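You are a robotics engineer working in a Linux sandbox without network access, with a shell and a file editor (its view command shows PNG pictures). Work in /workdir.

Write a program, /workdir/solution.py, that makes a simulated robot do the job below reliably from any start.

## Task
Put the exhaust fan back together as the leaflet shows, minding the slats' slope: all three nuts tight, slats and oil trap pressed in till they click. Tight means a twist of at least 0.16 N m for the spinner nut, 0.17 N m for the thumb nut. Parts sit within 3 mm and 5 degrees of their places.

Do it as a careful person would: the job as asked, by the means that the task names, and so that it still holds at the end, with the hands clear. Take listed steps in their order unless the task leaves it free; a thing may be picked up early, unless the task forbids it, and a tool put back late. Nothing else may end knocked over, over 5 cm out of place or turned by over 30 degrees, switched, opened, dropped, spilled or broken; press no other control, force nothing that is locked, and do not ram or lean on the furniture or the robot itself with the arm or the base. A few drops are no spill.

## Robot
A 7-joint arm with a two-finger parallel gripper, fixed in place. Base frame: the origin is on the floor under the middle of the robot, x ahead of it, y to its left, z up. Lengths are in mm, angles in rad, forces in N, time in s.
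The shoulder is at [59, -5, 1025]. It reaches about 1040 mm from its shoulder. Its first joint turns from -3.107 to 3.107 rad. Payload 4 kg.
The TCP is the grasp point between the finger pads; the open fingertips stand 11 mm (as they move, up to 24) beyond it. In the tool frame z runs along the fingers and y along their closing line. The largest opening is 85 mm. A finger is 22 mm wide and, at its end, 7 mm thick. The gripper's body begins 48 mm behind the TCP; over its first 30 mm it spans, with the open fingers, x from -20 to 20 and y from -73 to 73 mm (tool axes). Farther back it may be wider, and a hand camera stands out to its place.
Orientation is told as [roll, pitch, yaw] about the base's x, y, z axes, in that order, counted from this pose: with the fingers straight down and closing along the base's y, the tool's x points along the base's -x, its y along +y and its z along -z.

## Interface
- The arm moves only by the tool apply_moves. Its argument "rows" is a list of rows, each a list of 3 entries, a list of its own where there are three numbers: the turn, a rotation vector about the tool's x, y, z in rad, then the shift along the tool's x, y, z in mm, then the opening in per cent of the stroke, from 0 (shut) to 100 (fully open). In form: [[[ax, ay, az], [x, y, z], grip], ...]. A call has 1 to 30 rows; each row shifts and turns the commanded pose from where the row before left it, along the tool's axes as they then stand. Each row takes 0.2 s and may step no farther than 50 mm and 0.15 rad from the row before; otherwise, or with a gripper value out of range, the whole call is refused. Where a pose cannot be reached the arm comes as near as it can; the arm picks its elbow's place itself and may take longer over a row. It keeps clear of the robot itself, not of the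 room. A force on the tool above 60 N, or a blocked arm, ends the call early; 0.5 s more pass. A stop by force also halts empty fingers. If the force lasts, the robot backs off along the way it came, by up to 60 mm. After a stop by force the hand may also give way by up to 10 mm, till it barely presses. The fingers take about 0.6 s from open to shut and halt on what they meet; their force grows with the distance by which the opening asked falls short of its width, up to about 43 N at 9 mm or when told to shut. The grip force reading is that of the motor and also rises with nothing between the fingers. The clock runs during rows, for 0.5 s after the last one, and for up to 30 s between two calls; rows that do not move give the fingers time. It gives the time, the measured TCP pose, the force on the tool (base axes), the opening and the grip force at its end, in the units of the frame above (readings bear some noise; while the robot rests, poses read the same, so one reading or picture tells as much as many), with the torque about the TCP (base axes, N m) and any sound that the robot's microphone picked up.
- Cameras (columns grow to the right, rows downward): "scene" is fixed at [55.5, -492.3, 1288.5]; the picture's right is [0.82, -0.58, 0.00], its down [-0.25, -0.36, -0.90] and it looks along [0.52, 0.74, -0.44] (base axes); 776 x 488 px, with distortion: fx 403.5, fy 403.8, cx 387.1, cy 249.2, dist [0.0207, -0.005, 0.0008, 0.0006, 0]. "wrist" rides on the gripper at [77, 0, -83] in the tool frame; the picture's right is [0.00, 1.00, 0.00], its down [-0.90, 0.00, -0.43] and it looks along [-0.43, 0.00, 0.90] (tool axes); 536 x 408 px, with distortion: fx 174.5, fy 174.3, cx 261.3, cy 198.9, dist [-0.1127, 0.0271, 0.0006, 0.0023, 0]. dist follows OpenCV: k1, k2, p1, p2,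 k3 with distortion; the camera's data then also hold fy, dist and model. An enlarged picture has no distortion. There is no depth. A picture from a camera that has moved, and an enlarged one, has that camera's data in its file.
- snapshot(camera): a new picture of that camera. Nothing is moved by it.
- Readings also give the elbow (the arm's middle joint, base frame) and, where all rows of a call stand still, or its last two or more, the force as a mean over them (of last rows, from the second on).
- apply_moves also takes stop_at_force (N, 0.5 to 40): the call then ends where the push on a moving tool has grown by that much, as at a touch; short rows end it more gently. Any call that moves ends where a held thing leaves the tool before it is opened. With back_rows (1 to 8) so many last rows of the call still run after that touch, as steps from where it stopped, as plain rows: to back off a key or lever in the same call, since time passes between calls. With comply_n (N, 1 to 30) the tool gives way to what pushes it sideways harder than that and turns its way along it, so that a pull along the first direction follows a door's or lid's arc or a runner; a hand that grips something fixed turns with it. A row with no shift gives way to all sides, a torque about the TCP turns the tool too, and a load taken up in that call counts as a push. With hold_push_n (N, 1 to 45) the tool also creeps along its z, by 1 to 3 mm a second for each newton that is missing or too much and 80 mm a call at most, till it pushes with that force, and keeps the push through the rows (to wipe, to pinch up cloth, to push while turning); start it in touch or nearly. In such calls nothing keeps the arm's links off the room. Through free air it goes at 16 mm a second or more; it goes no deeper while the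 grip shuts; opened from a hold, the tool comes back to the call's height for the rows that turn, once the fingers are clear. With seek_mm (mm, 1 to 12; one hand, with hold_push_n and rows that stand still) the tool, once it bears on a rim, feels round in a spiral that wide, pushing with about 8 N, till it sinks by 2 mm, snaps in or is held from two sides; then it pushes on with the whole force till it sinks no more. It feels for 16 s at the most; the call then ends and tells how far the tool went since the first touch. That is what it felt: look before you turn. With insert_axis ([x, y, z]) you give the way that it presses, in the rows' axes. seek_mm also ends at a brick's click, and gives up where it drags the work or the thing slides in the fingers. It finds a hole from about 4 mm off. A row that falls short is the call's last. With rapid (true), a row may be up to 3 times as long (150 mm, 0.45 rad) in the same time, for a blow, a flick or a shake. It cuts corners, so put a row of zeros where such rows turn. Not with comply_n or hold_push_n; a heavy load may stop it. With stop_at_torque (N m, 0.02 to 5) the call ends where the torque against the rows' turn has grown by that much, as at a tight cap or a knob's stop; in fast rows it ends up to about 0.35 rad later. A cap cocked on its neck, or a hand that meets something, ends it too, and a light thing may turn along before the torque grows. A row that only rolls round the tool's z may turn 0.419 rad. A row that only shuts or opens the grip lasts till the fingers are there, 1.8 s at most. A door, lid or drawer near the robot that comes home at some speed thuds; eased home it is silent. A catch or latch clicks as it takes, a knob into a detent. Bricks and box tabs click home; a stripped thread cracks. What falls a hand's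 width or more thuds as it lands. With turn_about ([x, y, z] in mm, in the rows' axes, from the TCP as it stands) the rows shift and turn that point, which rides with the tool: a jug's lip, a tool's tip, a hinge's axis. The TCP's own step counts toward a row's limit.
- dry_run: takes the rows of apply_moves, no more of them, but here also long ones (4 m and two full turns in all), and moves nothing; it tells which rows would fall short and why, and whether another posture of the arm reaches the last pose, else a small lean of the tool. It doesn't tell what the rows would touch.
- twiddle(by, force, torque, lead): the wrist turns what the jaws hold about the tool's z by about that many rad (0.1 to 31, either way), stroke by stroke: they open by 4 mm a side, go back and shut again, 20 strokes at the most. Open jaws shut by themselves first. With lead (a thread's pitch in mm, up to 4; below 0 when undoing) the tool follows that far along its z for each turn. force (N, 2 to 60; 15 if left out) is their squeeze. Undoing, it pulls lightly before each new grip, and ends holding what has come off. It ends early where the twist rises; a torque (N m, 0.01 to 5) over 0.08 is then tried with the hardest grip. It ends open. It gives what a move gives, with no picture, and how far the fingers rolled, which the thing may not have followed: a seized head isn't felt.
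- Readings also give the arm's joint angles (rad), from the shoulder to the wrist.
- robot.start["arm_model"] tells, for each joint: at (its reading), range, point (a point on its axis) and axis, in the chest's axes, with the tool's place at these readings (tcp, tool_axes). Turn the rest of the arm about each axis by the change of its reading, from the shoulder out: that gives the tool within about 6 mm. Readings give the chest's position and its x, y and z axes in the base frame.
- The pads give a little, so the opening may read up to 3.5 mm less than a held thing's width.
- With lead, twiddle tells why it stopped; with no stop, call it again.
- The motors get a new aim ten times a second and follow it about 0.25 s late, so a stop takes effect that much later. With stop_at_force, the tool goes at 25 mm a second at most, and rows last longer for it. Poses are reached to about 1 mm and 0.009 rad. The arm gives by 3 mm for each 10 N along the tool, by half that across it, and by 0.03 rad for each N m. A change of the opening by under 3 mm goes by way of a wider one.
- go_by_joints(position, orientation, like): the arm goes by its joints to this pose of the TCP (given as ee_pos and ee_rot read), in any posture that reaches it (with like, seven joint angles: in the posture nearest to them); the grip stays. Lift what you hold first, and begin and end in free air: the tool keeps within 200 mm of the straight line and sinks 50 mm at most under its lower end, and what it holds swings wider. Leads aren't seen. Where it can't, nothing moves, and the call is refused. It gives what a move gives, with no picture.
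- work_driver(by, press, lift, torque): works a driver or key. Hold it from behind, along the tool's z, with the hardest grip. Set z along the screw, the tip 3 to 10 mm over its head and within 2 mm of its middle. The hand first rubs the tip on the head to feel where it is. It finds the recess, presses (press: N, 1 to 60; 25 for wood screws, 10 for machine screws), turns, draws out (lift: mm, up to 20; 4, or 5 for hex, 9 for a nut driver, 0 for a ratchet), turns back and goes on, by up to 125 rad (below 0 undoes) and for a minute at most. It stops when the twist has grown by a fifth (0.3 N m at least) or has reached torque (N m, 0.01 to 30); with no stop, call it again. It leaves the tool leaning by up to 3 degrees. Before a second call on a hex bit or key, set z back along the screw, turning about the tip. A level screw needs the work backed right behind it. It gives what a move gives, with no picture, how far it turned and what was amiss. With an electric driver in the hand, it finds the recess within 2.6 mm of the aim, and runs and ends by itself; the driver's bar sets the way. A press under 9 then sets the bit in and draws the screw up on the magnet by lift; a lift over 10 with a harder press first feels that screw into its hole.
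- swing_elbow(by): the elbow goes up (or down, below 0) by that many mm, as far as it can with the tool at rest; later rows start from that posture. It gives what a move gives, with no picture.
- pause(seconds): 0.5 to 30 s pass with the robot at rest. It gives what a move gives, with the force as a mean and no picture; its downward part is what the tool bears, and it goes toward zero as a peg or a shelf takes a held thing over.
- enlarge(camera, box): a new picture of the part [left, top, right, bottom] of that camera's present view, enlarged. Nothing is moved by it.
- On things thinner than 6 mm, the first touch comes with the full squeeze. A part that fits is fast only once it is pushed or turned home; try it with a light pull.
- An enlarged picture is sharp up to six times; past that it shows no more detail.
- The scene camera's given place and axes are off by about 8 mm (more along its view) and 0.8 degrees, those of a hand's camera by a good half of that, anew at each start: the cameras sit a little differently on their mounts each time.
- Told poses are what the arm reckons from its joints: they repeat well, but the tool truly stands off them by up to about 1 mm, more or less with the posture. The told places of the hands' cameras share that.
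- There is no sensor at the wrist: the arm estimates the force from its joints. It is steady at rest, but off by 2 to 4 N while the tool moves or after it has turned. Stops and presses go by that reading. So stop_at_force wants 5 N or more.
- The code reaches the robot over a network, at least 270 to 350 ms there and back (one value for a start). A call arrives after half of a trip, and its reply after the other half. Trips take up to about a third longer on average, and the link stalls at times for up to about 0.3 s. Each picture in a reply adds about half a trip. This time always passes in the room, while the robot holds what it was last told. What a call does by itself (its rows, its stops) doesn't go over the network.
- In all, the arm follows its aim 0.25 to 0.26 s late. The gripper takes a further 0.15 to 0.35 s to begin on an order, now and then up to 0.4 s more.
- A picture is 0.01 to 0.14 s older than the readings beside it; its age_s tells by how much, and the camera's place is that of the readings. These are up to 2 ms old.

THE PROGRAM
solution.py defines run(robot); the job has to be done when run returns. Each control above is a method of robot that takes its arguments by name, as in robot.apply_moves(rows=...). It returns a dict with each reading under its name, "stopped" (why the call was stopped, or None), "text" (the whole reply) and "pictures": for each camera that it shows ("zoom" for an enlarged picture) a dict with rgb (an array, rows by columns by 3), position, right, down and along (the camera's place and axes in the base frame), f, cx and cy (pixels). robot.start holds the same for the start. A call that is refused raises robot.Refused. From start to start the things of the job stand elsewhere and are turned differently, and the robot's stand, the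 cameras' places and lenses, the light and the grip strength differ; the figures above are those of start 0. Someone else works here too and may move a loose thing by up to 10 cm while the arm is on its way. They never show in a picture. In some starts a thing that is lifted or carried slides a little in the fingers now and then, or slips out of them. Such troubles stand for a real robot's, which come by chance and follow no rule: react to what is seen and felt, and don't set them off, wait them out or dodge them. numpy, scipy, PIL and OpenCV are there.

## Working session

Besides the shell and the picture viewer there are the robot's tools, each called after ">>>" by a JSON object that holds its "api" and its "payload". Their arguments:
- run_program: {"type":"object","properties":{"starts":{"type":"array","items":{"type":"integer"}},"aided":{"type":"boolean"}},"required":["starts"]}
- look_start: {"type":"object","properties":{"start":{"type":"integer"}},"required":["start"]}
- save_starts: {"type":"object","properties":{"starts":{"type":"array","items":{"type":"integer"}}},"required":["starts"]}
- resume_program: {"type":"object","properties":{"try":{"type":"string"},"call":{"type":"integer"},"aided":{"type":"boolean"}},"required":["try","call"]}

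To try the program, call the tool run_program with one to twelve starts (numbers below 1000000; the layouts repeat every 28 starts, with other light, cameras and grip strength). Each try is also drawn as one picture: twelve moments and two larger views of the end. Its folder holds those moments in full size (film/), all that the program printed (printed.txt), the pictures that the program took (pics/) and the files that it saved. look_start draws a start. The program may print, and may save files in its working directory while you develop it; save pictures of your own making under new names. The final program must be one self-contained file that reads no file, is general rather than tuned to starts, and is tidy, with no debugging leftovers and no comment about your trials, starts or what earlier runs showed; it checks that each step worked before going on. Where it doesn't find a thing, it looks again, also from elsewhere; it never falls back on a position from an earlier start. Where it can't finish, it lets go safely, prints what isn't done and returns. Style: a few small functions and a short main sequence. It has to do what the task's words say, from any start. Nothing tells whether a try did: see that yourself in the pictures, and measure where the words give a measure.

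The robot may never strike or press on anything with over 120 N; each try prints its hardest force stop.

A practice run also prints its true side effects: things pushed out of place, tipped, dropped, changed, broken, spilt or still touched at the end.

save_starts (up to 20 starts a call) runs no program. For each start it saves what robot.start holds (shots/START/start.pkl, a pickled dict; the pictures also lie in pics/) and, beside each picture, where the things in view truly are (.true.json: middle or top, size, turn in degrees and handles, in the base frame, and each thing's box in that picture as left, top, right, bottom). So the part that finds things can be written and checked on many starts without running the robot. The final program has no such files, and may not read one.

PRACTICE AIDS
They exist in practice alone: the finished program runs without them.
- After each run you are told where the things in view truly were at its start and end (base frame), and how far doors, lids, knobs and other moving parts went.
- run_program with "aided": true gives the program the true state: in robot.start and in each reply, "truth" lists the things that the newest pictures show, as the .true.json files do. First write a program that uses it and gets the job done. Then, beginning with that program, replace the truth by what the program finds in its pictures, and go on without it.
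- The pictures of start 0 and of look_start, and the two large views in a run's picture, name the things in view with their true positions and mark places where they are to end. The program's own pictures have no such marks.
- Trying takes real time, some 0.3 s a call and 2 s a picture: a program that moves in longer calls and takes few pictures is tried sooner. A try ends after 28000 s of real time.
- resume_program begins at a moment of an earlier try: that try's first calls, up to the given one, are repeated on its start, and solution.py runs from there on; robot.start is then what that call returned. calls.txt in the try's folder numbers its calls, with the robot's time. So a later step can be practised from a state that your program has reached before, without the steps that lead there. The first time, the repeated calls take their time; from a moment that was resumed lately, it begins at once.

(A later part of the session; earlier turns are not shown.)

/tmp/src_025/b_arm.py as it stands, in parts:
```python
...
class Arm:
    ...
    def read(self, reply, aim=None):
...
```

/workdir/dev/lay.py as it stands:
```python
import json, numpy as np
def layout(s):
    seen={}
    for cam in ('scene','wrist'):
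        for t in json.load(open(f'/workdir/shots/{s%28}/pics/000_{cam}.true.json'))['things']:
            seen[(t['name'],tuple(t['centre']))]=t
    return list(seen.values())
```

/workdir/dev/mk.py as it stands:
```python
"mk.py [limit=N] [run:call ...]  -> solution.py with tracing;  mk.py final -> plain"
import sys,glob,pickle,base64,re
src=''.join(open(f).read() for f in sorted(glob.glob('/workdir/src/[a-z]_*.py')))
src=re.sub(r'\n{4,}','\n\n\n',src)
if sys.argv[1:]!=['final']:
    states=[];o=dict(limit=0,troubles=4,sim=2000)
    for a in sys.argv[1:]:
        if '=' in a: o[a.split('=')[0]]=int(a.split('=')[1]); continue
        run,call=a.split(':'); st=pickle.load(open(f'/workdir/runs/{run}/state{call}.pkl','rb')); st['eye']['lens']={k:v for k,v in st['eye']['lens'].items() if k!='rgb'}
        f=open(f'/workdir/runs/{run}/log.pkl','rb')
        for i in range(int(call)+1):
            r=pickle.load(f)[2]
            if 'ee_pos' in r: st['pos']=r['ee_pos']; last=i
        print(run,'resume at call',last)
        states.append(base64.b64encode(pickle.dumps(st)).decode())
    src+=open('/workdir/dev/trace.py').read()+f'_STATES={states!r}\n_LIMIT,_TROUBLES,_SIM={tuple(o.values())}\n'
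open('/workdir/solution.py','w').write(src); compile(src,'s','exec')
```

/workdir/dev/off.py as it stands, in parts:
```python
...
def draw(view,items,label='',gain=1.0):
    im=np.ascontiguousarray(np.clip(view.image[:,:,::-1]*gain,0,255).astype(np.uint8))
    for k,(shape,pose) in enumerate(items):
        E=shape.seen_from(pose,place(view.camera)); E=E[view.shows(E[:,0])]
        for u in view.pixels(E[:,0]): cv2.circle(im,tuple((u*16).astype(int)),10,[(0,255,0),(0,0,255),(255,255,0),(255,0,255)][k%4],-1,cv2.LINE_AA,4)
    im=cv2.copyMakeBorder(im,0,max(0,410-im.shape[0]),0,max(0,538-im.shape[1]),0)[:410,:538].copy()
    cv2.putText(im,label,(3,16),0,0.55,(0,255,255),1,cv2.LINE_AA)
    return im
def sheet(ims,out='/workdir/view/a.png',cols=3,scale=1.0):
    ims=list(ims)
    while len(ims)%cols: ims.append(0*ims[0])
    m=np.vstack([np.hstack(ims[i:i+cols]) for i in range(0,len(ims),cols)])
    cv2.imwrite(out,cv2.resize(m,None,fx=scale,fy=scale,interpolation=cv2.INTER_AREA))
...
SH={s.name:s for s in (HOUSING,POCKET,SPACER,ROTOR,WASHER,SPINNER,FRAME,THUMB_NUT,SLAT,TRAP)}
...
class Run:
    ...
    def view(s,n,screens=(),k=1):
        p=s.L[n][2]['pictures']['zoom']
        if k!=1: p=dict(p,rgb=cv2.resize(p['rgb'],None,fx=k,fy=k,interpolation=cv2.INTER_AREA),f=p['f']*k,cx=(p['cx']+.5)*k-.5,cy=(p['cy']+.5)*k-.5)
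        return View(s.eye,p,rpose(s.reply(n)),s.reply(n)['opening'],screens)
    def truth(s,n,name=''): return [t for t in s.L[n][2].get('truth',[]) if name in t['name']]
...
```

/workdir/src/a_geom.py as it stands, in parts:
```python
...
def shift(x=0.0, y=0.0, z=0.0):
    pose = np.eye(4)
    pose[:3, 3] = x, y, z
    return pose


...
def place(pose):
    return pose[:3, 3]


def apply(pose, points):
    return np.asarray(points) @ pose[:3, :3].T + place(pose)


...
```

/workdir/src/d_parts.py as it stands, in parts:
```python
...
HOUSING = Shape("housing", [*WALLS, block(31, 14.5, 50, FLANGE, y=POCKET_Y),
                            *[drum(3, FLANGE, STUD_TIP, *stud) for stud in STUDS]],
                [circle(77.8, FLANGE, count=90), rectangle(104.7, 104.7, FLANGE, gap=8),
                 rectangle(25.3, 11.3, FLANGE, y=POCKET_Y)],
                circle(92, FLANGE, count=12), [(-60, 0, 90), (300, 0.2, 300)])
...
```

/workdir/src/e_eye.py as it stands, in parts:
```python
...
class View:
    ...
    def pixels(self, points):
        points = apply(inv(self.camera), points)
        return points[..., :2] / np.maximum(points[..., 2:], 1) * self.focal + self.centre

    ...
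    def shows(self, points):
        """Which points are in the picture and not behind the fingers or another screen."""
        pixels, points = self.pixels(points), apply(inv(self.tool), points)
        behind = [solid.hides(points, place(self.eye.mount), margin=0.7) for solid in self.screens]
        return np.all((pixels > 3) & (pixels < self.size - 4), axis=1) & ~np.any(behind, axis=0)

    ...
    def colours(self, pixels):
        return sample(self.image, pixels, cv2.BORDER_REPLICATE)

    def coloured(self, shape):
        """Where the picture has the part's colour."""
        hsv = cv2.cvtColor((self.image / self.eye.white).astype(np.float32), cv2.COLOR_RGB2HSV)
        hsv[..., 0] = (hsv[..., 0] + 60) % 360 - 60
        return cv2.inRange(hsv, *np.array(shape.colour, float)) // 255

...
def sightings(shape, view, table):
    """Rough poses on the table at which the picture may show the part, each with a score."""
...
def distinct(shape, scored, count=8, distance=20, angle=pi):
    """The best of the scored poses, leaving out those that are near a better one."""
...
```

>>> {"api": "resume_program", "payload": {"try": "runs/025_start24", "call": 530, "aided": true}}

```text
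start 24: the program ran to its end; ended at 1344 s after 61 calls; force stops 0; side effects: none; picture: runs/028_start24/film.png
truly, at the start (base frame, mm): fan housing middle [570.0, 132.0, 795.0], turned -90.0 degrees; shaft spacer middle [423.0, 584.0, 745.0], turned 167.0 degrees; fan rotor middle [652.0, -118.0, 757.0], turned -91.0 degrees; fibre washer middle [504.0, 555.0, 742.0], turned -79.0 degrees; louvre frame middle [590.0, 390.0, 752.0], turned -90.0 degrees; spinner nut middle [695.0, -245.0, 754.0], turned 89.0 degrees; thumb nut middle [373.0, 220.0, 747.0], turned 148.0 degrees; thumb nut middle [363.0, 544.0, 747.0], turned 68.0 degrees; louvre slat middle [383.0, -100.0, 759.0], turned -105.0 degrees; louvre slat middle [440.0, -156.0, 762.0], turned -91.0 degrees; louvre slat middle [482.0, -213.0, 757.0], turned 91.0 degrees; louvre slat middle [635.0, -352.0, 758.0], turned -18.0 degrees; louvre slat middle [551.0, -157.0, 762.0], turned -91.0 degrees; oil trap middle [623.0, -244.0, 766.0], turned -1.0 degrees; frame tray middle [545.0, 390.0, 746.0], turned -90.0 degrees
truly, at the end (base frame, mm): fan housing middle [568.0, 132.0, 795.0], turned -92.0 degrees; fan rotor middle [585.0, 132.0, 797.0], turned -72.0 degrees; louvre frame middle [582.0, 132.0, 833.0], turned -91.0 degrees; spinner nut middle [582.0, 132.0, 825.0], turned 109.0 degrees; thumb nut middle [679.0, 220.0, 848.0], turned 95.0 degrees; thumb nut middle [674.0, 38.0, 848.0], turned -66.0 degrees; louvre slat middle [582.0, 132.0, 851.0], turned -92.0 degrees; louvre slat middle [614.0, 131.0, 851.0], turned -91.0 degrees; louvre slat middle [518.0, 134.0, 851.0], turned -92.0 degrees; louvre slat middle [550.0, 133.0, 851.0], turned -92.0 degrees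; louvre slat middle [646.0, 130.0, 851.0], turned -92.0 degrees; oil trap middle [623.0, -244.0, 766.0], turned -1.0 degrees; rotor tray middle [555.0, -157.0, 745.0], turned -91.0 degrees
Stopped: dev limit. Not fitted: 1 oil trap.
sim 1344 real 245 cpu 11 calls 61
```

```bash
cd /workdir && python3 dev/mk.py troubles=5 sim=2400
```

```text
(no output)
```

>>> {"api": "run_program", "payload": {"starts": [56,57,58,59,60,64,65,68,69,70,71,81], "aided": true}}

```text
start 56: the program ran to its end; ended at 1558 s after 646 calls; force stops 0; side effects: none; picture: runs/029_start56/film.png
truly, at the start (base frame, mm): fan housing middle [666.0, 169.0, 795.0], turned -98.0 degrees; shaft spacer middle [500.0, 616.0, 745.0], turned -166.0 degrees; fan rotor middle [748.0, -61.0, 757.0], turned -90.0 degrees; fibre washer middle [480.0, 523.0, 750.0], turned 142.0 degrees; louvre frame middle [682.0, 441.0, 752.0], turned -91.0 degrees; spinner nut middle [732.0, -268.0, 750.0], turned -45.0 degrees; thumb nut middle [468.0, 274.0, 747.0], turned -82.0 degrees; thumb nut middle [492.0, 90.0, 747.0], turned -78.0 degrees; louvre slat middle [550.0, -224.0, 761.0], turned -176.0 degrees; louvre slat middle [536.0, -100.0, 762.0], turned -90.0 degrees; louvre slat middle [573.0, -100.0, 762.0], turned -90.0 degrees; louvre slat middle [610.0, -100.0, 762.0], turned -90.0 degrees; louvre slat middle [647.0, -100.0, 762.0], turned -90.0 degrees; oil trap middle [800.0, -262.0, 762.0], turned -169.0 degrees
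truly, at the end (base frame, mm): fan housing middle [666.0, 170.0, 795.0], turned -99.0 degrees; fan rotor middle [683.0, 168.0, 797.0], turned -68.0 degrees; louvre frame middle [681.0, 168.0, 833.0], turned -99.0 degrees; spinner nut middle [681.0, 168.0, 825.0], turned -115.0 degrees; thumb nut middle [788.0, 243.0, 848.0], turned -124.0 degrees; thumb nut middle [759.0, 63.0, 848.0], turned -80.0 degrees; louvre slat middle [713.0, 163.0, 851.0], turned -99.0 degrees; louvre slat middle [650.0, 173.0, 851.0], turned -99.0 degrees; louvre slat middle [618.0, 178.0, 851.0], turned -99.0 degrees; louvre slat middle [744.0, 158.0, 851.0], turned -99.0 degrees; louvre slat middle [681.0, 168.0, 851.0], turned -99.0 degrees; oil trap middle [563.0, 187.0, 813.0], turned -99.0 degrees; rotor tray middle [651.0, -100.0, 745.0], turned -90.0 degrees
Trouble: the fingers don't get down round the washer.
Trouble: the fingers don't get down round the washer.
The fan is together.
sim 1558 real 2550 cpu 71 calls 646

start 57: the program ran to its end; ended at 1600 s after 663 calls; force stops 0; side effects: none; picture: runs/029_start57/film.png
truly, at the start (base frame, mm): fan housing middle [683.0, -32.0, 795.0], turned -95.0 degrees; shaft spacer middle [573.0, 408.0, 745.0], turned 91.0 degrees; fan rotor middle [752.0, -271.0, 757.0], turned -90.0 degrees; fibre washer middle [452.0, 173.0, 742.0], turned 122.0 degrees; louvre frame middle [693.0, 233.0, 752.0], turned -89.0 degrees; spinner nut middle [762.0, -461.0, 750.0], turned 18.0 degrees; thumb nut middle [530.0, 458.0, 747.0], turned 85.0 degrees; thumb nut middle [508.0, 223.0, 751.0], turned 8.0 degrees; louvre slat middle [503.0, -310.0, 762.0], turned -90.0 degrees; louvre slat middle [485.0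, -87.0, 758.0], turned 108.0 degrees; louvre slat middle [577.0, -310.0, 762.0], turned -90.0 degrees; louvre slat middle [614.0, -310.0, 762.0], turned -90.0 degrees; louvre slat middle [651.0, -310.0, 762.0], turned -90.0 degrees; oil trap middle [681.0, -481.0, 762.0], turned -43.0 degrees
truly, at the end (base frame, mm): fan housing middle [684.0, -33.0, 795.0], turned -95.0 degrees; fan rotor middle [700.0, -34.0, 797.0], turned -71.0 degrees; louvre frame middle [699.0, -35.0, 833.0], turned -95.0 degrees; spinner nut middle [698.0, -35.0, 825.0], turned 85.0 degrees; thumb nut middle [783.0, -134.0, 848.0], turned 5.0 degrees; thumb nut middle [800.0, 47.0, 848.0], turned -29.0 degrees; louvre slat middle [762.0, -41.0, 851.0], turned -95.0 degrees; louvre slat middle [635.0, -29.0, 851.0], turned -95.0 degrees; louvre slat middle [730.0, -38.0, 851.0], turned -95.0 degrees; louvre slat middle [667.0, -32.0, 851.0], turned -95.0 degrees; louvre slat middle [699.0, -35.0, 851.0], turned -95.0 degrees; oil trap middle [579.0, -23.0, 813.0], turned -95.0 degrees; rotor tray middle [655.0, -310.0, 745.0], turned -90.0 degrees
Trouble: the rotor is no longer where it was.
The fan is together.
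sim 1600 real 2818 cpu 65 calls 663

start 58: the program ran to its end; ended at 1401 s after 608 calls; force stops 0; side effects: none; picture: runs/029_start58/film.png
truly, at the start (base frame, mm): fan housing middle [645.0, 254.0, 795.0], turned 91.0 degrees; shaft spacer middle [519.0, 743.0, 745.0], turned 166.0 degrees; fan rotor middle [702.0, 30.0, 757.0], turned -90.0 degrees; fibre washer middle [450.0, 371.0, 742.0], turned -152.0 degrees; louvre frame middle [646.0, 530.0, 752.0], turned -92.0 degrees; spinner nut middle [596.0, -161.0, 750.0], turned -58.0 degrees; thumb nut middle [429.0, 220.0, 747.0], turned -54.0 degrees; thumb nut middle [454.0, 303.0, 747.0], turned 94.0 degrees; louvre slat middle [416.0, 24.0, 760.0], turned 76.0 degrees; louvre slat middle [490.0, -10.0, 762.0], turned -90.0 degrees; louvre slat middle [527.0, -10.0, 762.0], turned -90.0 degrees; louvre slat middle [564.0, -10.0, 762.0], turned -90.0 degrees; louvre slat middle [601.0, -10.0, 762.0], turned -90.0 degrees; oil trap middle [694.0, -218.0, 762.0], turned 77.0 degrees
truly, at the end (base frame, mm): fan housing middle [644.0, 255.0, 795.0], turned 90.0 degrees; fan rotor middle [631.0, 255.0, 797.0], turned -63.0 degrees; louvre frame middle [629.0, 255.0, 833.0], turned 90.0 degrees; spinner nut middle [629.0, 255.0, 825.0], turned 52.0 degrees; thumb nut middle [536.0, 346.0, 848.0], turned -99.0 degrees; thumb nut middle [535.0, 164.0, 848.0], turned -65.0 degrees; louvre slat middle [565.0, 255.0, 851.0], turned 90.0 degrees; louvre slat middle [693.0, 255.0, 851.0], turned 90.0 degrees; louvre slat middle [597.0, 255.0, 851.0], turned 90.0 degrees; louvre slat middle [661.0, 255.0, 851.0], turned 90.0 degrees; louvre slat middle [629.0, 255.0, 851.0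], turned 90.0 degrees; oil trap middle [749.0, 254.0, 813.0], turned 90.0 degrees; rotor tray middle [605.0, -10.0, 745.0], turned -90.0 degrees; fan leaflet middle [973.0, 31.0, 873.0], turned -72.0 degrees
Trouble: the arm was held up: stopped in row 5: the held thing left the tool; the commanded pose is now the measured one.
Trouble: the fingers missed the thumb nut.
The fan is together.
sim 1401 real 2194 cpu 75 calls 608

start 59: the program ran to its end; ended at 1399 s after 595 calls; force stops 0; side effects: none; picture: runs/029_start59/film.png
truly, at the start (base frame, mm): fan housing middle [619.0, 52.0, 795.0], turned -89.0 degrees; shaft spacer middle [566.0, 527.0, 745.0], turned 151.0 degrees; fan rotor middle [702.0, -170.0, 757.0], turned -90.0 degrees; fibre washer middle [508.0, 333.0, 751.0], turned -129.0 degrees; louvre frame middle [648.0, 322.0, 752.0], turned -89.0 degrees; spinner nut middle [796.0, -389.0, 750.0], turned -145.0 degrees; thumb nut middle [397.0, 394.0, 747.0], turned 26.0 degrees; thumb nut middle [783.0, 88.0, 747.0], turned -160.0 degrees; louvre slat middle [452.0, 40.0, 758.0], turned 94.0 degrees; louvre slat middle [490.0, -210.0, 762.0], turned -90.0 degrees; louvre slat middle [527.0, -210.0, 762.0], turned -90.0 degrees; louvre slat middle [564.0, -210.0, 762.0], turned -90.0 degrees; louvre slat middle [641.0, -355.0, 760.0], turned 95.0 degrees; oil trap middle [737.0, -295.0, 766.0], turned 157.0 degrees; frame tray middle [603.0, 320.0, 746.0], turned -89.0 degrees; rotor tray middle [605.0, -210.0, 745.0], turned -90.0 degrees
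truly, at the end (base frame, mm): fan housing middle [619.0, 52.0, 795.0], turned -89.0 degrees; fan rotor middle [636.0, 53.0, 797.0], turned -67.0 degrees; louvre frame middle [635.0, 53.0, 833.0], turned -89.0 degrees; spinner nut middle [634.0, 53.0, 825.0], turned -113.0 degrees; thumb nut middle [726.0, 146.0, 848.0], turned -9.0 degrees; thumb nut middle [730.0, -36.0, 848.0], turned 180.0 degrees; louvre slat middle [603.0, 53.0, 851.0], turned -88.0 degrees; louvre slat middle [667.0, 54.0, 851.0], turned -89.0 degrees; louvre slat middle [635.0, 53.0, 851.0], turned -89.0 degrees; louvre slat middle [699.0, 55.0, 851.0], turned -89.0 degrees; louvre slat middle [571.0, 52.0, 851.0], turned -89.0 degrees; oil trap middle [514.0, 50.0, 813.0], turned -88.0 degrees; rotor tray middle [605.0, -210.0, 745.0], turned -90.0 degrees
The fan is together.
sim 1399 real 2306 cpu 60 calls 595

start 60: the program ran to its end; ended at 37 s after 13 calls; force stops 0; side effects: none; picture: runs/029_start60/film.png
truly, at the start (base frame, mm): fan housing middle [619.0, 149.0, 795.0], turned -90.0 degrees; shaft spacer middle [634.0, 589.0, 745.0], turned -62.0 degrees; fan rotor middle [692.0, -80.0, 757.0], turned -91.0 degrees; fibre washer middle [430.0, 264.0, 742.0], turned 94.0 degrees; louvre frame middle [640.0, 440.0, 752.0], turned -90.0 degrees; spinner nut middle [664.0, -318.0, 750.0], turned 148.0 degrees; thumb nut middle [694.0, 293.0, 747.0], turned 84.0 degrees; thumb nut middle [446.0, 630.0, 747.0], turned -78.0 degrees; louvre slat middle [443.0, -117.0, 762.0], turned -91.0 degrees; louvre slat middle [480.0, -117.0, 762.0], turned -91.0 degrees; louvre slat middle [517.0, -118.0, 762.0], turned -91.0 degrees; louvre slat middle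 [554.0, -118.0, 762.0], turned -91.0 degrees; louvre slat middle [591.0, -119.0, 762.0], turned -91.0 degrees; oil trap middle [702.0, -219.0, 766.0], turned -132.0 degrees; rotor tray middle [595.0, -119.0, 745.0], turned -91.0 degrees
truly, at the end (base frame, mm): fan housing middle [619.0, 149.0, 795.0], turned -90.0 degrees; shaft spacer middle [634.0, 589.0, 745.0], turned -62.0 degrees; fan rotor middle [692.0, -80.0, 757.0], turned -91.0 degrees; fibre washer middle [430.0, 264.0, 742.0], turned 94.0 degrees; louvre frame middle [640.0, 440.0, 752.0], turned -90.0 degrees; spinner nut middle [664.0, -318.0, 750.0], turned 148.0 degrees; thumb nut middle [694.0, 293.0, 747.0], turned 84.0 degrees; thumb nut middle [446.0, 630.0, 747.0], turned -78.0 degrees; louvre slat middle [443.0, -117.0, 762.0], turned -91.0 degrees; louvre slat middle [480.0, -117.0, 762.0], turned -91.0 degrees; louvre slat middle [517.0, -118.0, 762.0], turned -91.0 degrees; louvre slat middle [554.0, -118.0, 762.0], turned -91.0 degrees; louvre slat middle [591.0, -119.0, 762.0], turned -91.0 degrees; oil trap middle [702.0, -219.0, 766.0], turned -132.0 degrees
Stopped: the housing is not to be seen. Not fitted: 1 spacer, 1 rotor, 1 washer, 1 spinner nut, 1 frame, 2 thumb nut, 5 slat, 1 oil trap.
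sim 37 real 49 cpu 1 calls 13

start 64: the program ran to its end; ended at 1644 s after 658 calls; force stops 0; side effects: none; picture: runs/029_start64/film.png
truly, at the start (base frame, mm): fan housing middle [672.0, 120.0, 795.0], turned -82.0 degrees; shaft spacer middle [472.0, 376.0, 749.0], turned -41.0 degrees; fan rotor middle [702.0, -120.0, 757.0], turned -90.0 degrees; fibre washer middle [436.0, 219.0, 742.0], turned -84.0 degrees; louvre frame middle [640.0, 390.0, 752.0], turned -90.0 degrees; spinner nut middle [709.0, -355.0, 750.0], turned 33.0 degrees; thumb nut middle [434.0, 90.0, 747.0], turned -31.0 degrees; thumb nut middle [503.0, 581.0, 747.0], turned 87.0 degrees; louvre slat middle [431.0, -212.0, 761.0], turned 87.0 degrees; louvre slat middle [490.0, -160.0, 762.0], turned -90.0 degrees; louvre slat middle [527.0, -160.0, 762.0], turned -90.0 degrees; louvre slat middle [564.0, -160.0, 762.0], turned -90.0 degrees; louvre slat middle [601.0, -160.0, 762.0], turned -90.0 degrees; oil trap middle [645.0, -304.0, 762.0], turned 0.0 degrees; frame tray middle [595.0, 390.0, 746.0], turned -90.0 degrees
truly, at the end (base frame, mm): fan housing middle [668.0, 121.0, 795.0], turned -83.0 degrees; fan rotor middle [684.0, 123.0, 797.0], turned -67.0 degrees; louvre frame middle [683.0, 123.0, 833.0], turned -82.0 degrees; spinner nut middle [683.0, 123.0, 825.0], turned 74.0 degrees; thumb nut middle [764.0, 225.0, 848.0], turned -52.0 degrees; thumb nut middle [787.0, 44.0, 848.0], turned 33.0 degrees; louvre slat middle [619.0, 115.0, 851.0], turned -83.0 degrees; louvre slat middle [683.0, 123.0, 851.0], turned -83.0 degrees; louvre slat middle [746.0, 132.0, 851.0], turned -82.0 degrees; louvre slat middle [651.0, 119.0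, 851.0], turned -82.0 degrees; louvre slat middle [715.0, 127.0, 851.0], turned -83.0 degrees; oil trap middle [564.0, 107.0, 813.0], turned -82.0 degrees; rotor tray middle [605.0, -160.0, 745.0], turned -90.0 degrees
The fan is together.
sim 1644 real 2782 cpu 63 calls 658

start 65: the program ran to its end; ended at 1457 s after 595 calls; force stops 0; side effects: none; picture: runs/029_start65/film.png
truly, at the start (base frame, mm): fan housing middle [611.0, 210.0, 795.0], turned -91.0 degrees; shaft spacer middle [512.0, 437.0, 749.0], turned -89.0 degrees; fan rotor middle [716.0, -75.0, 757.0], turned 175.0 degrees; fibre washer middle [478.0, 402.0, 746.0], turned -120.0 degrees; louvre frame middle [640.0, 490.0, 752.0], turned -90.0 degrees; spinner nut middle [757.0, -255.0, 750.0], turned -92.0 degrees; thumb nut middle [475.0, 651.0, 747.0], turned 122.0 degrees; thumb nut middle [445.0, 217.0, 747.0], turned 4.0 degrees; louvre slat middle [453.0, -60.0, 762.0], turned -90.0 degrees; louvre slat middle [403.0, -151.0, 758.0], turned -88.0 degrees; louvre slat middle [527.0, -60.0, 762.0], turned -90.0 degrees; louvre slat middle [564.0, -60.0, 762.0], turned -90.0 degrees; louvre slat middle [601.0, -60.0, 762.0], turned -90.0 degrees; oil trap middle [703.0, -229.0, 762.0], turned 103.0 degrees
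truly, at the end (base frame, mm): fan housing middle [609.0, 208.0, 795.0], turned -84.0 degrees; fan rotor middle [624.0, 207.0, 797.0], turned -161.0 degrees; louvre frame middle [624.0, 209.0, 833.0], turned -85.0 degrees; spinner nut middle [624.0, 209.0, 825.0], turned -51.0 degrees; thumb nut middle [727.0, 128.0, 848.0], turned 30.0 degrees; thumb nut middle [708.0, 309.0, 848.0], turned -32.0 degrees; louvre slat middle [688.0, 215.0, 851.0], turned -85.0 degrees; louvre slat middle [592.0, 206.0, 851.0], turned -85.0 degrees; louvre slat middle [656.0, 212.0, 851.0], turned -85.0 degrees; louvre slat middle [561.0, 203.0, 851.0], turned -85.0 degrees; louvre slat middle [624.0, 209.0, 851.0], turned -85.0 degrees; oil trap middle [505.0, 197.0, 813.0], turned -84.0 degrees; rotor tray middle [605.0, -60.0, 745.0], turned -90.0 degrees
The fan is together.
sim 1457 real 2603 cpu 69 calls 595

start 68: the program ran to its end; ended at 1478 s after 608 calls; force stops 0; side effects: none; picture: runs/029_start68/film.png
truly, at the start (base frame, mm): fan housing middle [657.0, 109.0, 795.0], turned -90.0 degrees; shaft spacer middle [499.0, 145.0, 745.0], turned -73.0 degrees; fan rotor middle [756.0, -126.0, 757.0], turned -90.0 degrees; fibre washer middle [599.0, 258.0, 751.0], turned -112.0 degrees; louvre frame middle [690.0, 390.0, 752.0], turned -90.0 degrees; spinner nut middle [731.0, -238.0, 754.0], turned 50.0 degrees; thumb nut middle [463.0, 525.0, 747.0], turned 153.0 degrees; thumb nut middle [446.0, 416.0, 747.0], turned -1.0 degrees; louvre slat middle [507.0, -164.0, 762.0], turned -90.0 degrees; louvre slat middle [544.0, -164.0, 762.0], turned -90.0 degrees; louvre slat middle [581.0, -164.0, 762.0], turned -90.0 degrees; louvre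 slat middle [618.0, -164.0, 762.0], turned -90.0 degrees; louvre slat middle [655.0, -165.0, 762.0], turned -90.0 degrees; oil trap middle [809.0, -331.0, 762.0], turned 172.0 degrees; rotor tray middle [659.0, -165.0, 745.0], turned -90.0 degrees
truly, at the end (base frame, mm): fan housing middle [657.0, 109.0, 795.0], turned -91.0 degrees; fan rotor middle [674.0, 108.0, 797.0], turned -72.0 degrees; louvre frame middle [672.0, 107.0, 833.0], turned -91.0 degrees; spinner nut middle [672.0, 108.0, 825.0], turned 78.0 degrees; thumb nut middle [768.0, 197.0, 848.0], turned 4.0 degrees; thumb nut middle [764.0, 16.0, 848.0], turned -53.0 degrees; louvre slat middle [736.0, 106.0, 851.0], turned -91.0 degrees; louvre slat middle [640.0, 108.0, 851.0], turned -91.0 degrees; louvre slat middle [704.0, 107.0, 851.0], turned -91.0 degrees; louvre slat middle [608.0, 108.0, 851.0], turned -91.0 degrees; louvre slat middle [672.0, 107.0, 851.0], turned -91.0 degrees; oil trap middle [552.0, 111.0, 813.0], turned -90.0 degrees; rotor tray middle [659.0, -165.0, 745.0], turned -90.0 degrees
The fan is together.
sim 1478 real 2617 cpu 73 calls 608

start 69: the program ran to its end; ended at 1351 s after 579 calls; force stops 0; side effects: none; picture: runs/029_start69/film.png
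truly, at the start (base frame, mm): fan housing middle [625.0, 29.0, 795.0], turned -92.0 degrees; shaft spacer middle [506.0, 402.0, 749.0], turned -88.0 degrees; fan rotor middle [702.0, -221.0, 757.0], turned -90.0 degrees; fibre washer middle [458.0, 96.0, 742.0], turned 71.0 degrees; louvre frame middle [640.0, 290.0, 752.0], turned -90.0 degrees; spinner nut middle [790.0, -103.0, 750.0], turned 73.0 degrees; thumb nut middle [620.0, 453.0, 747.0], turned -111.0 degrees; thumb nut middle [558.0, 471.0, 747.0], turned 146.0 degrees; louvre slat middle [418.0, -222.0, 760.0], turned -106.0 degrees; louvre slat middle [490.0, -260.0, 762.0], turned -90.0 degrees; louvre slat middle [527.0, -260.0, 762.0], turned -90.0 degrees; louvre slat middle [564.0, -260.0, 762.0], turned -90.0 degrees; louvre slat middle [731.0, -399.0, 760.0], turned -78.0 degrees; oil trap middle [625.0, -432.0, 762.0], turned -49.0 degrees; rotor tray middle [605.0, -260.0, 745.0], turned -90.0 degrees
truly, at the end (base frame, mm): fan housing middle [624.0, 28.0, 795.0], turned -93.0 degrees; fan rotor middle [641.0, 27.0, 797.0], turned -71.0 degrees; louvre frame middle [639.0, 27.0, 833.0], turned -93.0 degrees; spinner nut middle [639.0, 27.0, 825.0], turned 66.0 degrees; thumb nut middle [728.0, -68.0, 848.0], turned 158.0 degrees; thumb nut middle [737.0, 114.0, 848.0], turned 72.0 degrees; louvre slat middle [607.0, 29.0, 851.0], turned -93.0 degrees; louvre slat middle [639.0, 27.0, 851.0], turned -93.0 degrees; louvre slat middle [671.0, 26.0, 851.0], turned -93.0 degrees; louvre slat middle [703.0, 24.0, 851.0], turned -93.0 degrees; louvre slat middle [575.0, 31.0, 851.0], turned -93.0 degrees; oil trap middle [519.0, 33.0, 813.0], turned -92.0 degrees; rotor tray middle [605.0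, -260.0, 745.0], turned -90.0 degrees
Trouble: the spinner nut is no longer where it was.
The fan is together.
sim 1350 real 2227 cpu 60 calls 579

start 70: the program ran to its end; ended at 1796 s after 735 calls; force stops 0; side effects: none; picture: runs/029_start70/film.png
truly, at the start (base frame, mm): fan housing middle [719.0, 71.0, 795.0], turned -82.0 degrees; shaft spacer middle [511.0, 365.0, 745.0], turned 72.0 degrees; fan rotor middle [802.0, -171.0, 757.0], turned -90.0 degrees; fibre washer middle [569.0, 497.0, 742.0], turned 78.0 degrees; louvre frame middle [747.0, 354.0, 752.0], turned -89.0 degrees; spinner nut middle [845.0, -361.0, 750.0], turned 159.0 degrees; thumb nut middle [554.0, 123.0, 747.0], turned 99.0 degrees; thumb nut middle [523.0, 62.0, 747.0], turned 156.0 degrees; louvre slat middle [553.0, -210.0, 762.0], turned -90.0 degrees; louvre slat middle [590.0, -210.0, 762.0], turned -90.0 degrees; louvre slat middle [627.0, -229.0, 762.0], turned -89.0 degrees; louvre slat middle [664.0, -210.0, 762.0], turned -90.0 degrees; louvre slat middle [701.0, -210.0, 762.0], turned -90.0 degrees; oil trap middle [781.0, -375.0, 762.0], turned 35.0 degrees
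truly, at the end (base frame, mm): fan housing middle [720.0, 72.0, 795.0], turned -82.0 degrees; fan rotor middle [736.0, 74.0, 797.0], turned -60.0 degrees; louvre frame middle [734.0, 74.0, 833.0], turned -82.0 degrees; spinner nut middle [734.0, 74.0, 825.0], turned -160.0 degrees; thumb nut middle [840.0, -3.0, 848.0], turned 81.0 degrees; thumb nut middle [814.0, 177.0, 848.0], turned 111.0 degrees; louvre slat middle [703.0, 69.0, 851.0], turned -82.0 degrees; louvre slat middle [798.0, 83.0, 851.0], turned -82.0 degrees; louvre slat middle [671.0, 65.0, 851.0], turned -82.0 degrees; louvre slat middle [766.0, 78.0, 851.0], turned -82.0 degrees; louvre slat middle [734.0, 74.0, 851.0], turned -82.0 degrees; oil trap middle [616.0, 57.0, 813.0], turned -82.0 degrees; rotor tray middle [705.0, -210.0, 745.0], turned -90.0 degrees
Trouble: the thumb nut is no longer where it was.
The fan is together.
sim 1795 real 2887 cpu 81 calls 735

start 71: the program ran to its end; ended at 1626 s after 684 calls; force stops 0; side effects: none; picture: runs/029_start71/film.png
truly, at the start (base frame, mm): fan housing middle [685.0, 169.0, 795.0], turned -93.0 degrees; shaft spacer middle [468.0, 269.0, 745.0], turned 85.0 degrees; fan rotor middle [752.0, -70.0, 757.0], turned -90.0 degrees; fibre washer middle [534.0, 343.0, 746.0], turned -139.0 degrees; louvre frame middle [690.0, 440.0, 752.0], turned -90.0 degrees; spinner nut middle [597.0, -305.0, 750.0], turned 63.0 degrees; thumb nut middle [489.0, 187.0, 747.0], turned 156.0 degrees; thumb nut middle [510.0, 612.0, 747.0], turned -178.0 degrees; louvre slat middle [503.0, -110.0, 762.0], turned -90.0 degrees; louvre slat middle [540.0, -110.0, 762.0], turned -90.0 degrees; louvre slat middle [463.0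, -124.0, 758.0], turned -88.0 degrees; louvre slat middle [614.0, -110.0, 762.0], turned -90.0 degrees; louvre slat middle [651.0, -110.0, 762.0], turned -90.0 degrees; oil trap middle [723.0, -197.0, 766.0], turned 0.0 degrees
truly, at the end (base frame, mm): fan housing middle [685.0, 169.0, 795.0], turned -94.0 degrees; fan rotor middle [701.0, 169.0, 797.0], turned -65.0 degrees; louvre frame middle [700.0, 168.0, 833.0], turned -94.0 degrees; spinner nut middle [700.0, 168.0, 825.0], turned 110.0 degrees; thumb nut middle [788.0, 71.0, 848.0], turned 121.0 degrees; thumb nut middle [799.0, 253.0, 848.0], turned 121.0 degrees; louvre slat middle [636.0, 172.0, 851.0], turned -94.0 degrees; louvre slat middle [764.0, 164.0, 851.0], turned -94.0 degrees; louvre slat middle [668.0, 170.0, 851.0], turned -94.0 degrees; louvre slat middle [732.0, 166.0, 851.0], turned -94.0 degrees; louvre slat middle [700.0, 168.0, 851.0], turned -93.0 degrees; oil trap middle [580.0, 176.0, 813.0], turned -93.0 degrees; rotor tray middle [655.0, -110.0, 745.0], turned -90.0 degrees
The fan is together.
sim 1625 real 2691 cpu 63 calls 684

start 81: the program ran to its end; ended at 1697 s after 691 calls; force stops 0; side effects: none; picture: runs/029_start81/film.png
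truly, at the start (base frame, mm): fan housing middle [697.0, 96.0, 795.0], turned -90.0 degrees; shaft spacer middle [496.0, 94.0, 745.0], turned 162.0 degrees; fan rotor middle [764.0, -127.0, 757.0], turned -90.0 degrees; fibre washer middle [522.0, 532.0, 751.0], turned 48.0 degrees; louvre frame middle [696.0, 419.0, 752.0], turned -83.0 degrees; spinner nut middle [624.0, -341.0, 750.0], turned -93.0 degrees; thumb nut middle [658.0, 246.0, 747.0], turned -13.0 degrees; thumb nut middle [544.0, 146.0, 747.0], turned 151.0 degrees; louvre slat middle [515.0, -167.0, 762.0], turned -90.0 degrees; louvre slat middle [460.0, -139.0, 758.0], turned -85.0 degrees; louvre slat middle [589.0, -167.0, 762.0], turned -90.0 degrees; louvre slat middle [626.0, -167.0, 762.0], turned -90.0 degrees; louvre slat middle [663.0, -167.0, 762.0], turned -90.0 degrees; oil trap middle [771.0, -358.0, 762.0], turned 123.0 degrees
truly, at the end (base frame, mm): fan housing middle [697.0, 96.0, 795.0], turned -91.0 degrees; fan rotor middle [713.0, 96.0, 797.0], turned -72.0 degrees; louvre frame middle [711.0, 97.0, 833.0], turned -91.0 degrees; spinner nut middle [711.0, 96.0, 825.0], turned -42.0 degrees; thumb nut middle [806.0, 186.0, 848.0], turned 48.0 degrees; thumb nut middle [804.0, 4.0, 848.0], turned 110.0 degrees; louvre slat middle [775.0, 96.0, 851.0], turned -91.0 degrees; louvre slat middle [647.0, 98.0, 851.0], turned -91.0 degrees; louvre slat middle [743.0, 97.0, 851.0], turned -91.0 degrees; louvre slat middle [679.0, 97.0, 851.0], turned -91.0 degrees; louvre slat middle [711.0, 97.0, 851.0], turned -91.0 degrees; oil trap middle [592.0, 98.0, 813.0], turned -91.0 degrees; rotor tray middle [667.0, -167.0, 745.0], turned -90.0 degrees
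Trouble: the frame is no longer where it was.
The fan is together.
sim 1697 real 2996 cpu 70 calls 691
```

```bash
cd /workdir; cat runs/029_start60/trace.txt | cut -c1-150; cat > /tmp/t.py <<'E'
exec(open('/workdir/dev/off.py').read())
R=Run('029_start60'); ims=[]
for n in (2,4,6):
    v=R.view(n); S=distinct(HOUSING,sightings(HOUSING,v,740),3); print([(round(s,2),place(p)) for s,p in S])
    t=R.truth(n,'housing')
    if t:
        c=v.colours(v.pixels(apply(shift(634,149,740),HOUSING.core))[None]); print(cv2.cvtColor((c/v.eye.white).astype(np.float32),cv2.COLOR_RGB2HSV)[0].T)
    ims+=[draw(v,[(HOUSING,p) for s,p in S[:1]]),cv2.resize(np.dstack([v.coloured(HOUSING)*255]*3),(538,410))]
sheet(ims[::2]+ims[1::2])
for d in sorted(glob.glob('runs/02[159]*')+glob.glob('runs/019*')):
    try:
        R=Run(d[5:]); n=next(k for k in range(9) if R.L[k][0]=='enlarge'); w=R.eye.white; R.eye.white=np.array([1,1,.92]); R.eye.mount=R.eye.told; v=R.view(n); S=distinct(HOUSING,sightings(HOUSING,v,740),1)
        c=v.colours(v.pixels(apply(S[0][1],HOUSING.core))[None]); h=cv2.cvtColor((c/v.eye.white).astype(np.float32),cv2.COLOR_RGB2HSV)[0]
        print(d[9:],f'{S[0][0]:.2f} s{h[:,1].max():.2f} v{h[:,2].min():.0f}',end=' | ',flush=True)
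    except Exception as e: print(d,'err',end=' ')
E
timeout 560 python3 /tmp/t.py
```

```text
   0    0.0 > find_housing 
   1    6.8   . apply 30  [572.8, 65.5, 1130.1] F [-0.3, 0.9, 1.7] Tz 0.62 op 85.2 
   2    8.3   . apply 3  [576.0, 78.5, 1129.2] F [-0.1, 2.25, -0.24] Tz 0.58 op 85.2 
   4   12.3   . apply 13  [457.9, 335.6, 1131.1] F [0.51, 0.09, 0.28] Tz 0.72 op 85.2 
   6   18.0   . apply 21  [542.1, -202.3, 1129.3] F [-0.54, 0.9, 1.73] Tz 0.61 op 85.2 
   8   25.0   . apply 28  [247.8, 485.9, 1128.2] F [0.94, 1.12, -0.5] Tz 0.68 op 85.2 
  10   32.4   . apply 30  [378.5, -350.5, 1130.7] F [0.9, 2.8, -0.8] Tz 0.47 op 85.2 
  11   34.1   . apply 4  [388.1, -407.0, 1130.4] F [-1.22, 1.72, 0.58] Tz 0.56 op 85.2 
  12   34.1 !! find_housing the housing is not to be seen
  13   36.7 . apply 6  [387.8, -407.0, 1229.9] F [0.18, 1.39, 1.51] Tz 0.5 op 85.2 Traceback (most recent call last):
  File "/tmp/t.py", line 4, in <module>
    v=R.view(n); S=distinct(HOUSING,sightings(HOUSING,v,740),3); print([(round(s,2),place(p)) for s,p in S])
  File "<string>", line 71, in view
KeyError: 'zoom'
```

View /workdir/view/a.png

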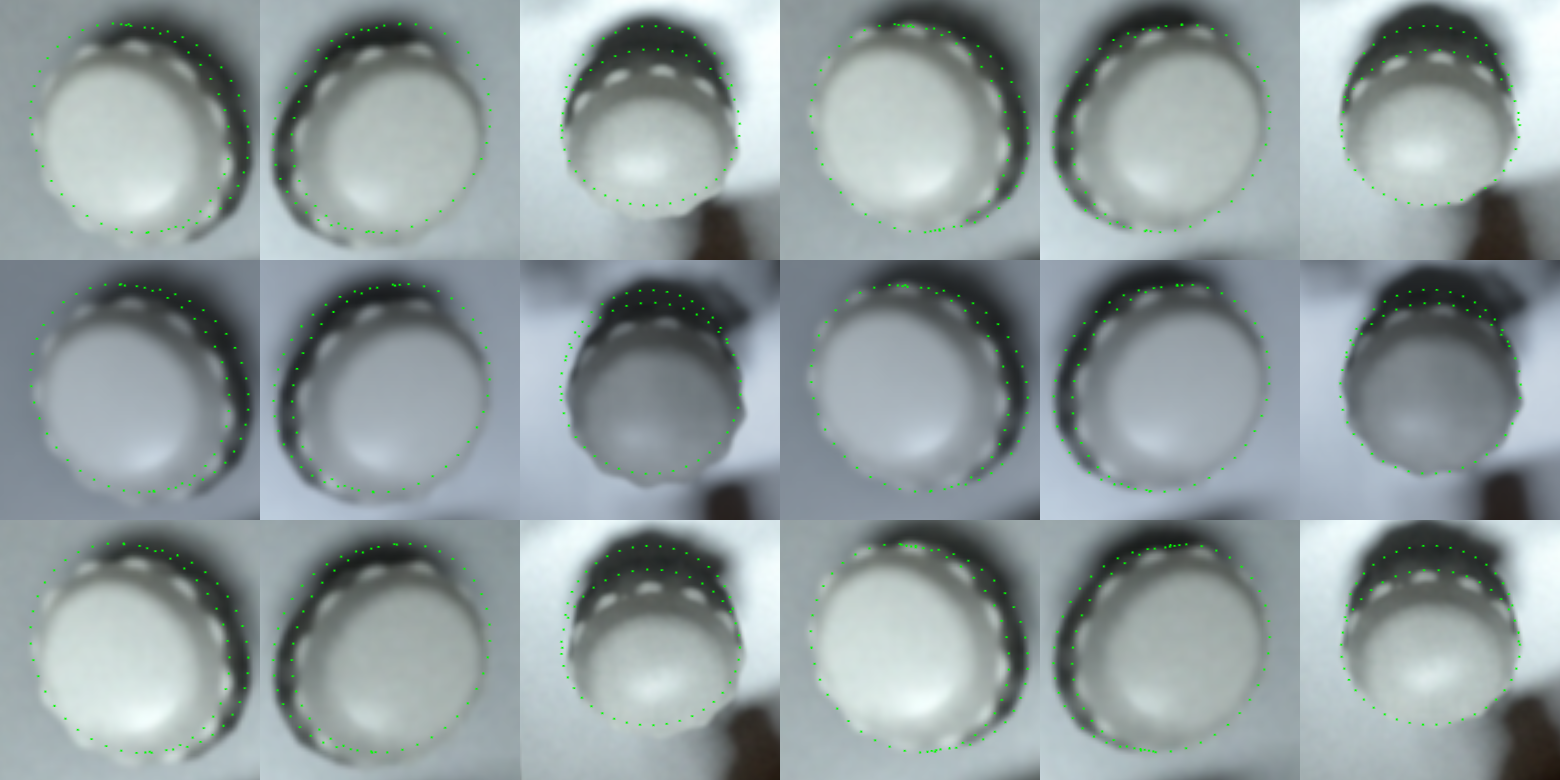

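```bash
cd /workdir && sed -i 's/for n in (2,4,6)/for n in (3,5,7)/' /tmp/t.py; timeout 560 python3 /tmp/t.py
```

```text
[]
[[202.97 202.83 202.86 202.57 203.12 205.59 205.69 205.25 204.19 203.71 203.54 203.01]
 [  0.23   0.23   0.23   0.23   0.23   0.24   0.24   0.25   0.24   0.24   0.23   0.23]
 [217.96 227.27 236.99 246.84 256.68 266.17 263.01 258.42 253.14 241.25 231.43 222.81]]
[]
[[201.67 203.   202.69 202.07 202.23 202.27 203.13 202.25 202.79 202.03 202.65 202.7 ]
 [  0.23   0.23   0.23   0.23   0.23   0.22   0.23   0.23   0.23   0.23   0.23   0.23]
 [204.59 201.69 197.18 203.97 234.23 239.56 235.6  234.94 229.65 221.94 214.45 212.57]]
[]
[[204.08 200.22 192.51 172.1  203.21 204.35 203.46 202.45 202.36 202.78 202.67 203.31]
 [  0.23   0.19   0.15   0.12   0.23   0.23   0.23   0.23   0.23   0.23   0.23   0.23]
 [218.54 151.37 106.15  84.29 233.24 236.89 236.71 228.02 221.11 216.71 218.04 218.36]]
start10 0.90 s0.03 v224 | start12 0.93 s0.07 v186 | start14 0.90 s0.05 v147 | start16 0.78 s0.10 v148 | start17 0.36 s0.09 v136 | start19 0.91 s0.08 v140 | start20 0.91 s0.04 v152 | start21 0.92 s0.08 v167 | start22 0.96 s0.09 v204 | start5 0.94 s0.06 v154 | start6 0.93 s0.04 v152 | start7 0.90 s0.04 v193 | start28 0.91 s0.06 v152 | start30 0.91 s0.05 v205 | start35 0.94 s0.07 v201 | start39 0.92 s0.04 v172 | start40 0.86 s0.11 v165 | start42 0.95 s0.09 v196 | start45 0.37 s0.04 v183 | start47 0.92 s0.04 v155 | start51 0.91 s0.16 v233 | start52 0.92 s0.04 v161 | start53 0.82 s0.04 v147 | start55 0.39 s0.17 v112 | start10 0.89 s0.03 v223 | start11 0.94 s0.15 v237 | start16 0.77 s0.10 v148 | start18 0.93 s0.02 v140 | start21 0.91 s0.08 v167 | start23 0.94 s0.03 v155 | start24 0.88 s0.05 v197 | start25 0.87 s0.06 v161 | start26 0.95 s0.11 v210 | start27 0.42 s0.17 v89 | start5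 0.95 s0.06 v155 | start7 0.90 s0.05 v192 | start56 0.89 s0.12 v139 | start57 0.94 s0.06 v167 | start58 0.90 s0.04 v182 | start59 0.85 s0.19 v154 | runs/029_start60 err start64 0.91 s0.09 v154 | start65 0.92 s0.08 v179 | start68 0.95 s0.04 v156 | start69 0.90 s0.04 v152 | start70 0.92 s0.07 v206 | start71 0.93 s0.04 v165 | start81 0.95 s0.15 v187 | 
```

View /workdir/view/a.png

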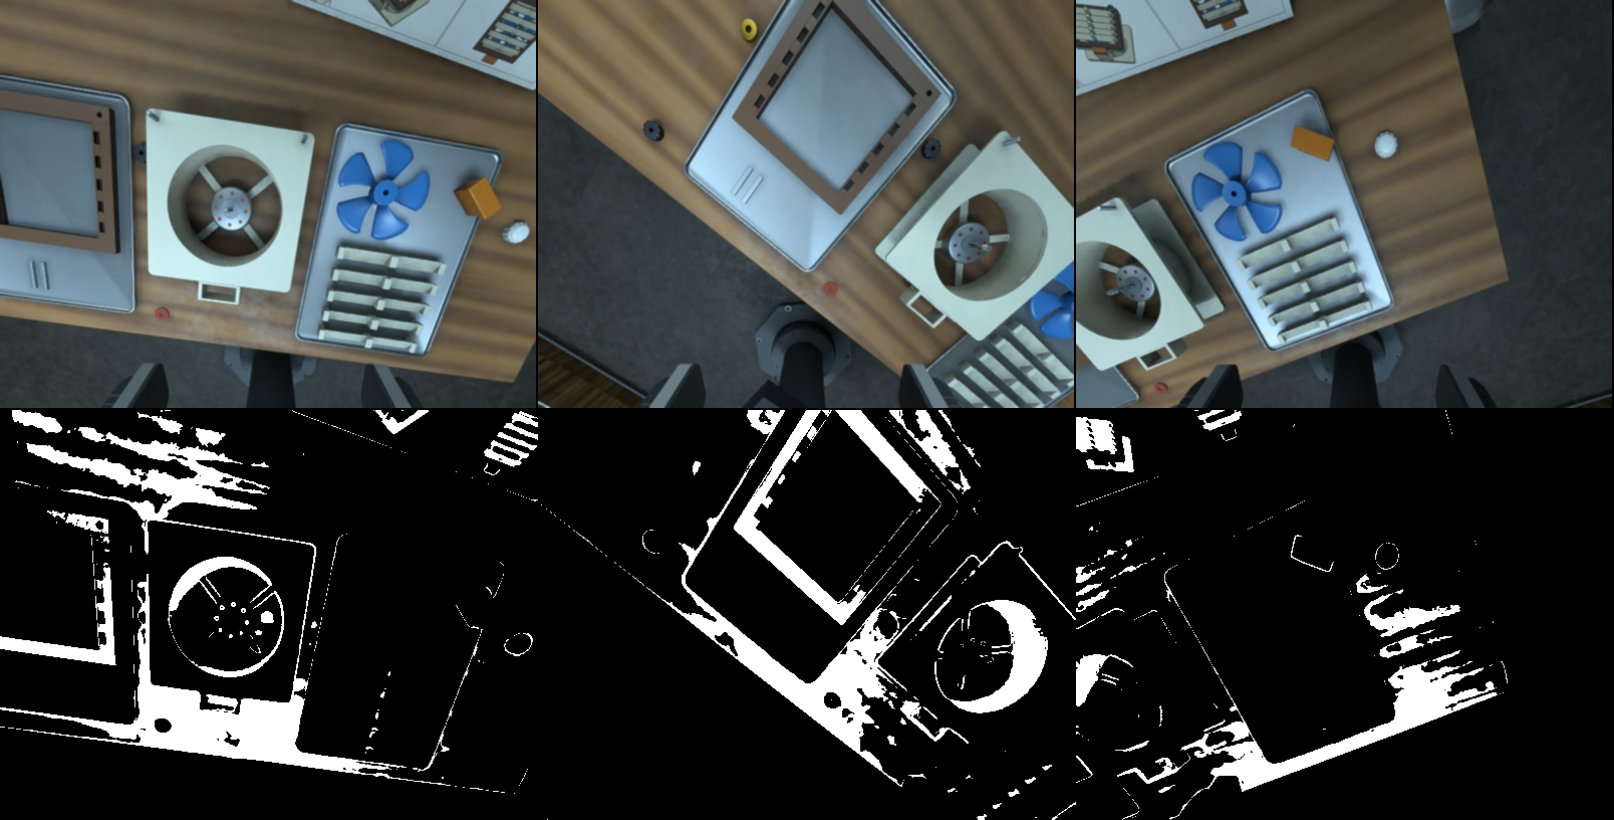

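```bash
cd /workdir && cat > /tmp/t.py <<'E'
exec(open('/workdir/dev/off.py').read())
import collections
D=collections.defaultdict(list)
for d in sorted(glob.glob('runs/02[59]*')+glob.glob('runs/019*')):
    R=Run(d[5:])
    for f in R.F:
        if f[1][-1]=='pick' and len(f[5])==3 and f[4][0]>0.55:
            sh=SH[f[2]]
            for n,tool in f[5][:2]:
                v=R.view(n); P=apply(f[4][1],sh.core)
                if not v.shows(P).all(): continue
                h=cv2.cvtColor((v.colours(v.pixels(P)[None])/v.eye.white).astype(np.float32),cv2.COLOR_RGB2HSV)[0]; h[:,0]=(h[:,0]+60)%360-60
                D[sh.name].append((d[9:],n,h.min(0),h.max(0),R.eye.white))
pickle.dump(dict(D),open('/tmp/col.pkl','wb'))
for k,v in D.items():
    lo=np.array([x[2] for x in v]); hi=np.array([x[3] for x in v]); a,b=np.array(SH[k].colour)
    print(k,len(v),SH[k].colour,'miss',((lo<a)|(hi>b)).any(1).sum(),((lo<a)).sum(0),(hi>b).sum(0))
    print('   lo',np.percentile(lo,[0,3,10],axis=0).T.round(2).tolist()); print('   hi',np.percentile(hi,[90,97,100],axis=0).T.round(2).tolist())
E
timeout 560 python3 /tmp/t.py
```

```text
spacer 70 [(33, 0.08, 60), (75, 1, 300)] miss 1 [1 1 0] [0 0 0]
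   lo [[0.64, 40.71, 41.48], [0.06, 0.19, 0.3], [69.29, 77.31, 85.38]]
   hi [[56.0, 61.04, 62.75], [0.76, 0.78, 0.82], [264.26, 271.17, 274.39]]
rotor 70 [(200, 0.35, 50), (228, 1, 300)] miss 0 [0 0 0] [0 0 0]
   lo [[212.61, 213.25, 213.65], [0.5, 0.6, 0.64], [118.06, 123.88, 134.8]]
   hi [[216.15, 216.3, 216.84], [0.73, 0.74, 0.75], [192.94, 203.99, 207.24]]
washer 78 [(-15, 0.3, 50), (13, 1, 300)] miss 0 [0 0 0] [0 0 0]
   lo [[2.43, 2.8, 3.45], [0.56, 0.56, 0.58], [53.28, 57.65, 72.04]]
   hi [[6.65, 7.38, 7.87], [0.65, 0.67, 0.72], [156.99, 178.72, 192.16]]
spinner nut 76 [(150, 0, 110), (300, 0.17, 300)] miss 1 [1 0 0] [0 0 0]
   lo [[-12.58, 219.37, 222.02], [0.01, 0.08, 0.08], [128.02, 133.7, 146.54]]
   hi [[231.15, 234.41, 249.08], [0.11, 0.12, 0.12], [252.83, 263.88, 274.73]]
frame 64 [(-60, 0, 35), (26, 0.5, 190)] miss 13 [0 0 0] [13  0  1]
   lo [[-59.33, -58.0, -46.54], [0.06, 0.06, 0.06], [44.63, 50.09, 59.35]]
   hi [[292.6, 296.04, 299.58], [0.4, 0.42, 0.44], [164.42, 180.02, 190.62]]
thumb nut 142 [(150, 0, 0), (300, 0.35, 140)] miss 0 [0 0 0] [0 0 0]
   lo [[194.6, 206.22, 213.07], [0.07, 0.09, 0.11], [17.89, 25.85, 29.94]]
   hi [[236.22, 241.14, 257.56], [0.19, 0.2, 0.27], [109.24, 122.4, 135.16]]
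slat 298 [(-60, 0, 50), (300, 0.1, 300)] miss 33 [0 0 4] [ 0 31  0]
   lo [[-59.38, -43.02, -19.21], [0.0, 0.0, 0.0], [37.37, 54.28, 63.91]]
   hi [[248.01, 275.98, 296.96], [0.1, 0.13, 0.2], [201.9, 218.9, 260.54]]
oil trap 58 [(20, 0.6, 40), (35, 1, 300)] miss 7 [3 7 0] [0 0 0]
   lo [[-9.45, 19.37, 22.65], [0.11, 0.42, 0.54], [115.4, 126.18, 130.16]]
   hi [[29.35, 29.88, 30.1], [0.8, 0.81, 0.82], [195.27, 209.99, 217.39]]
```

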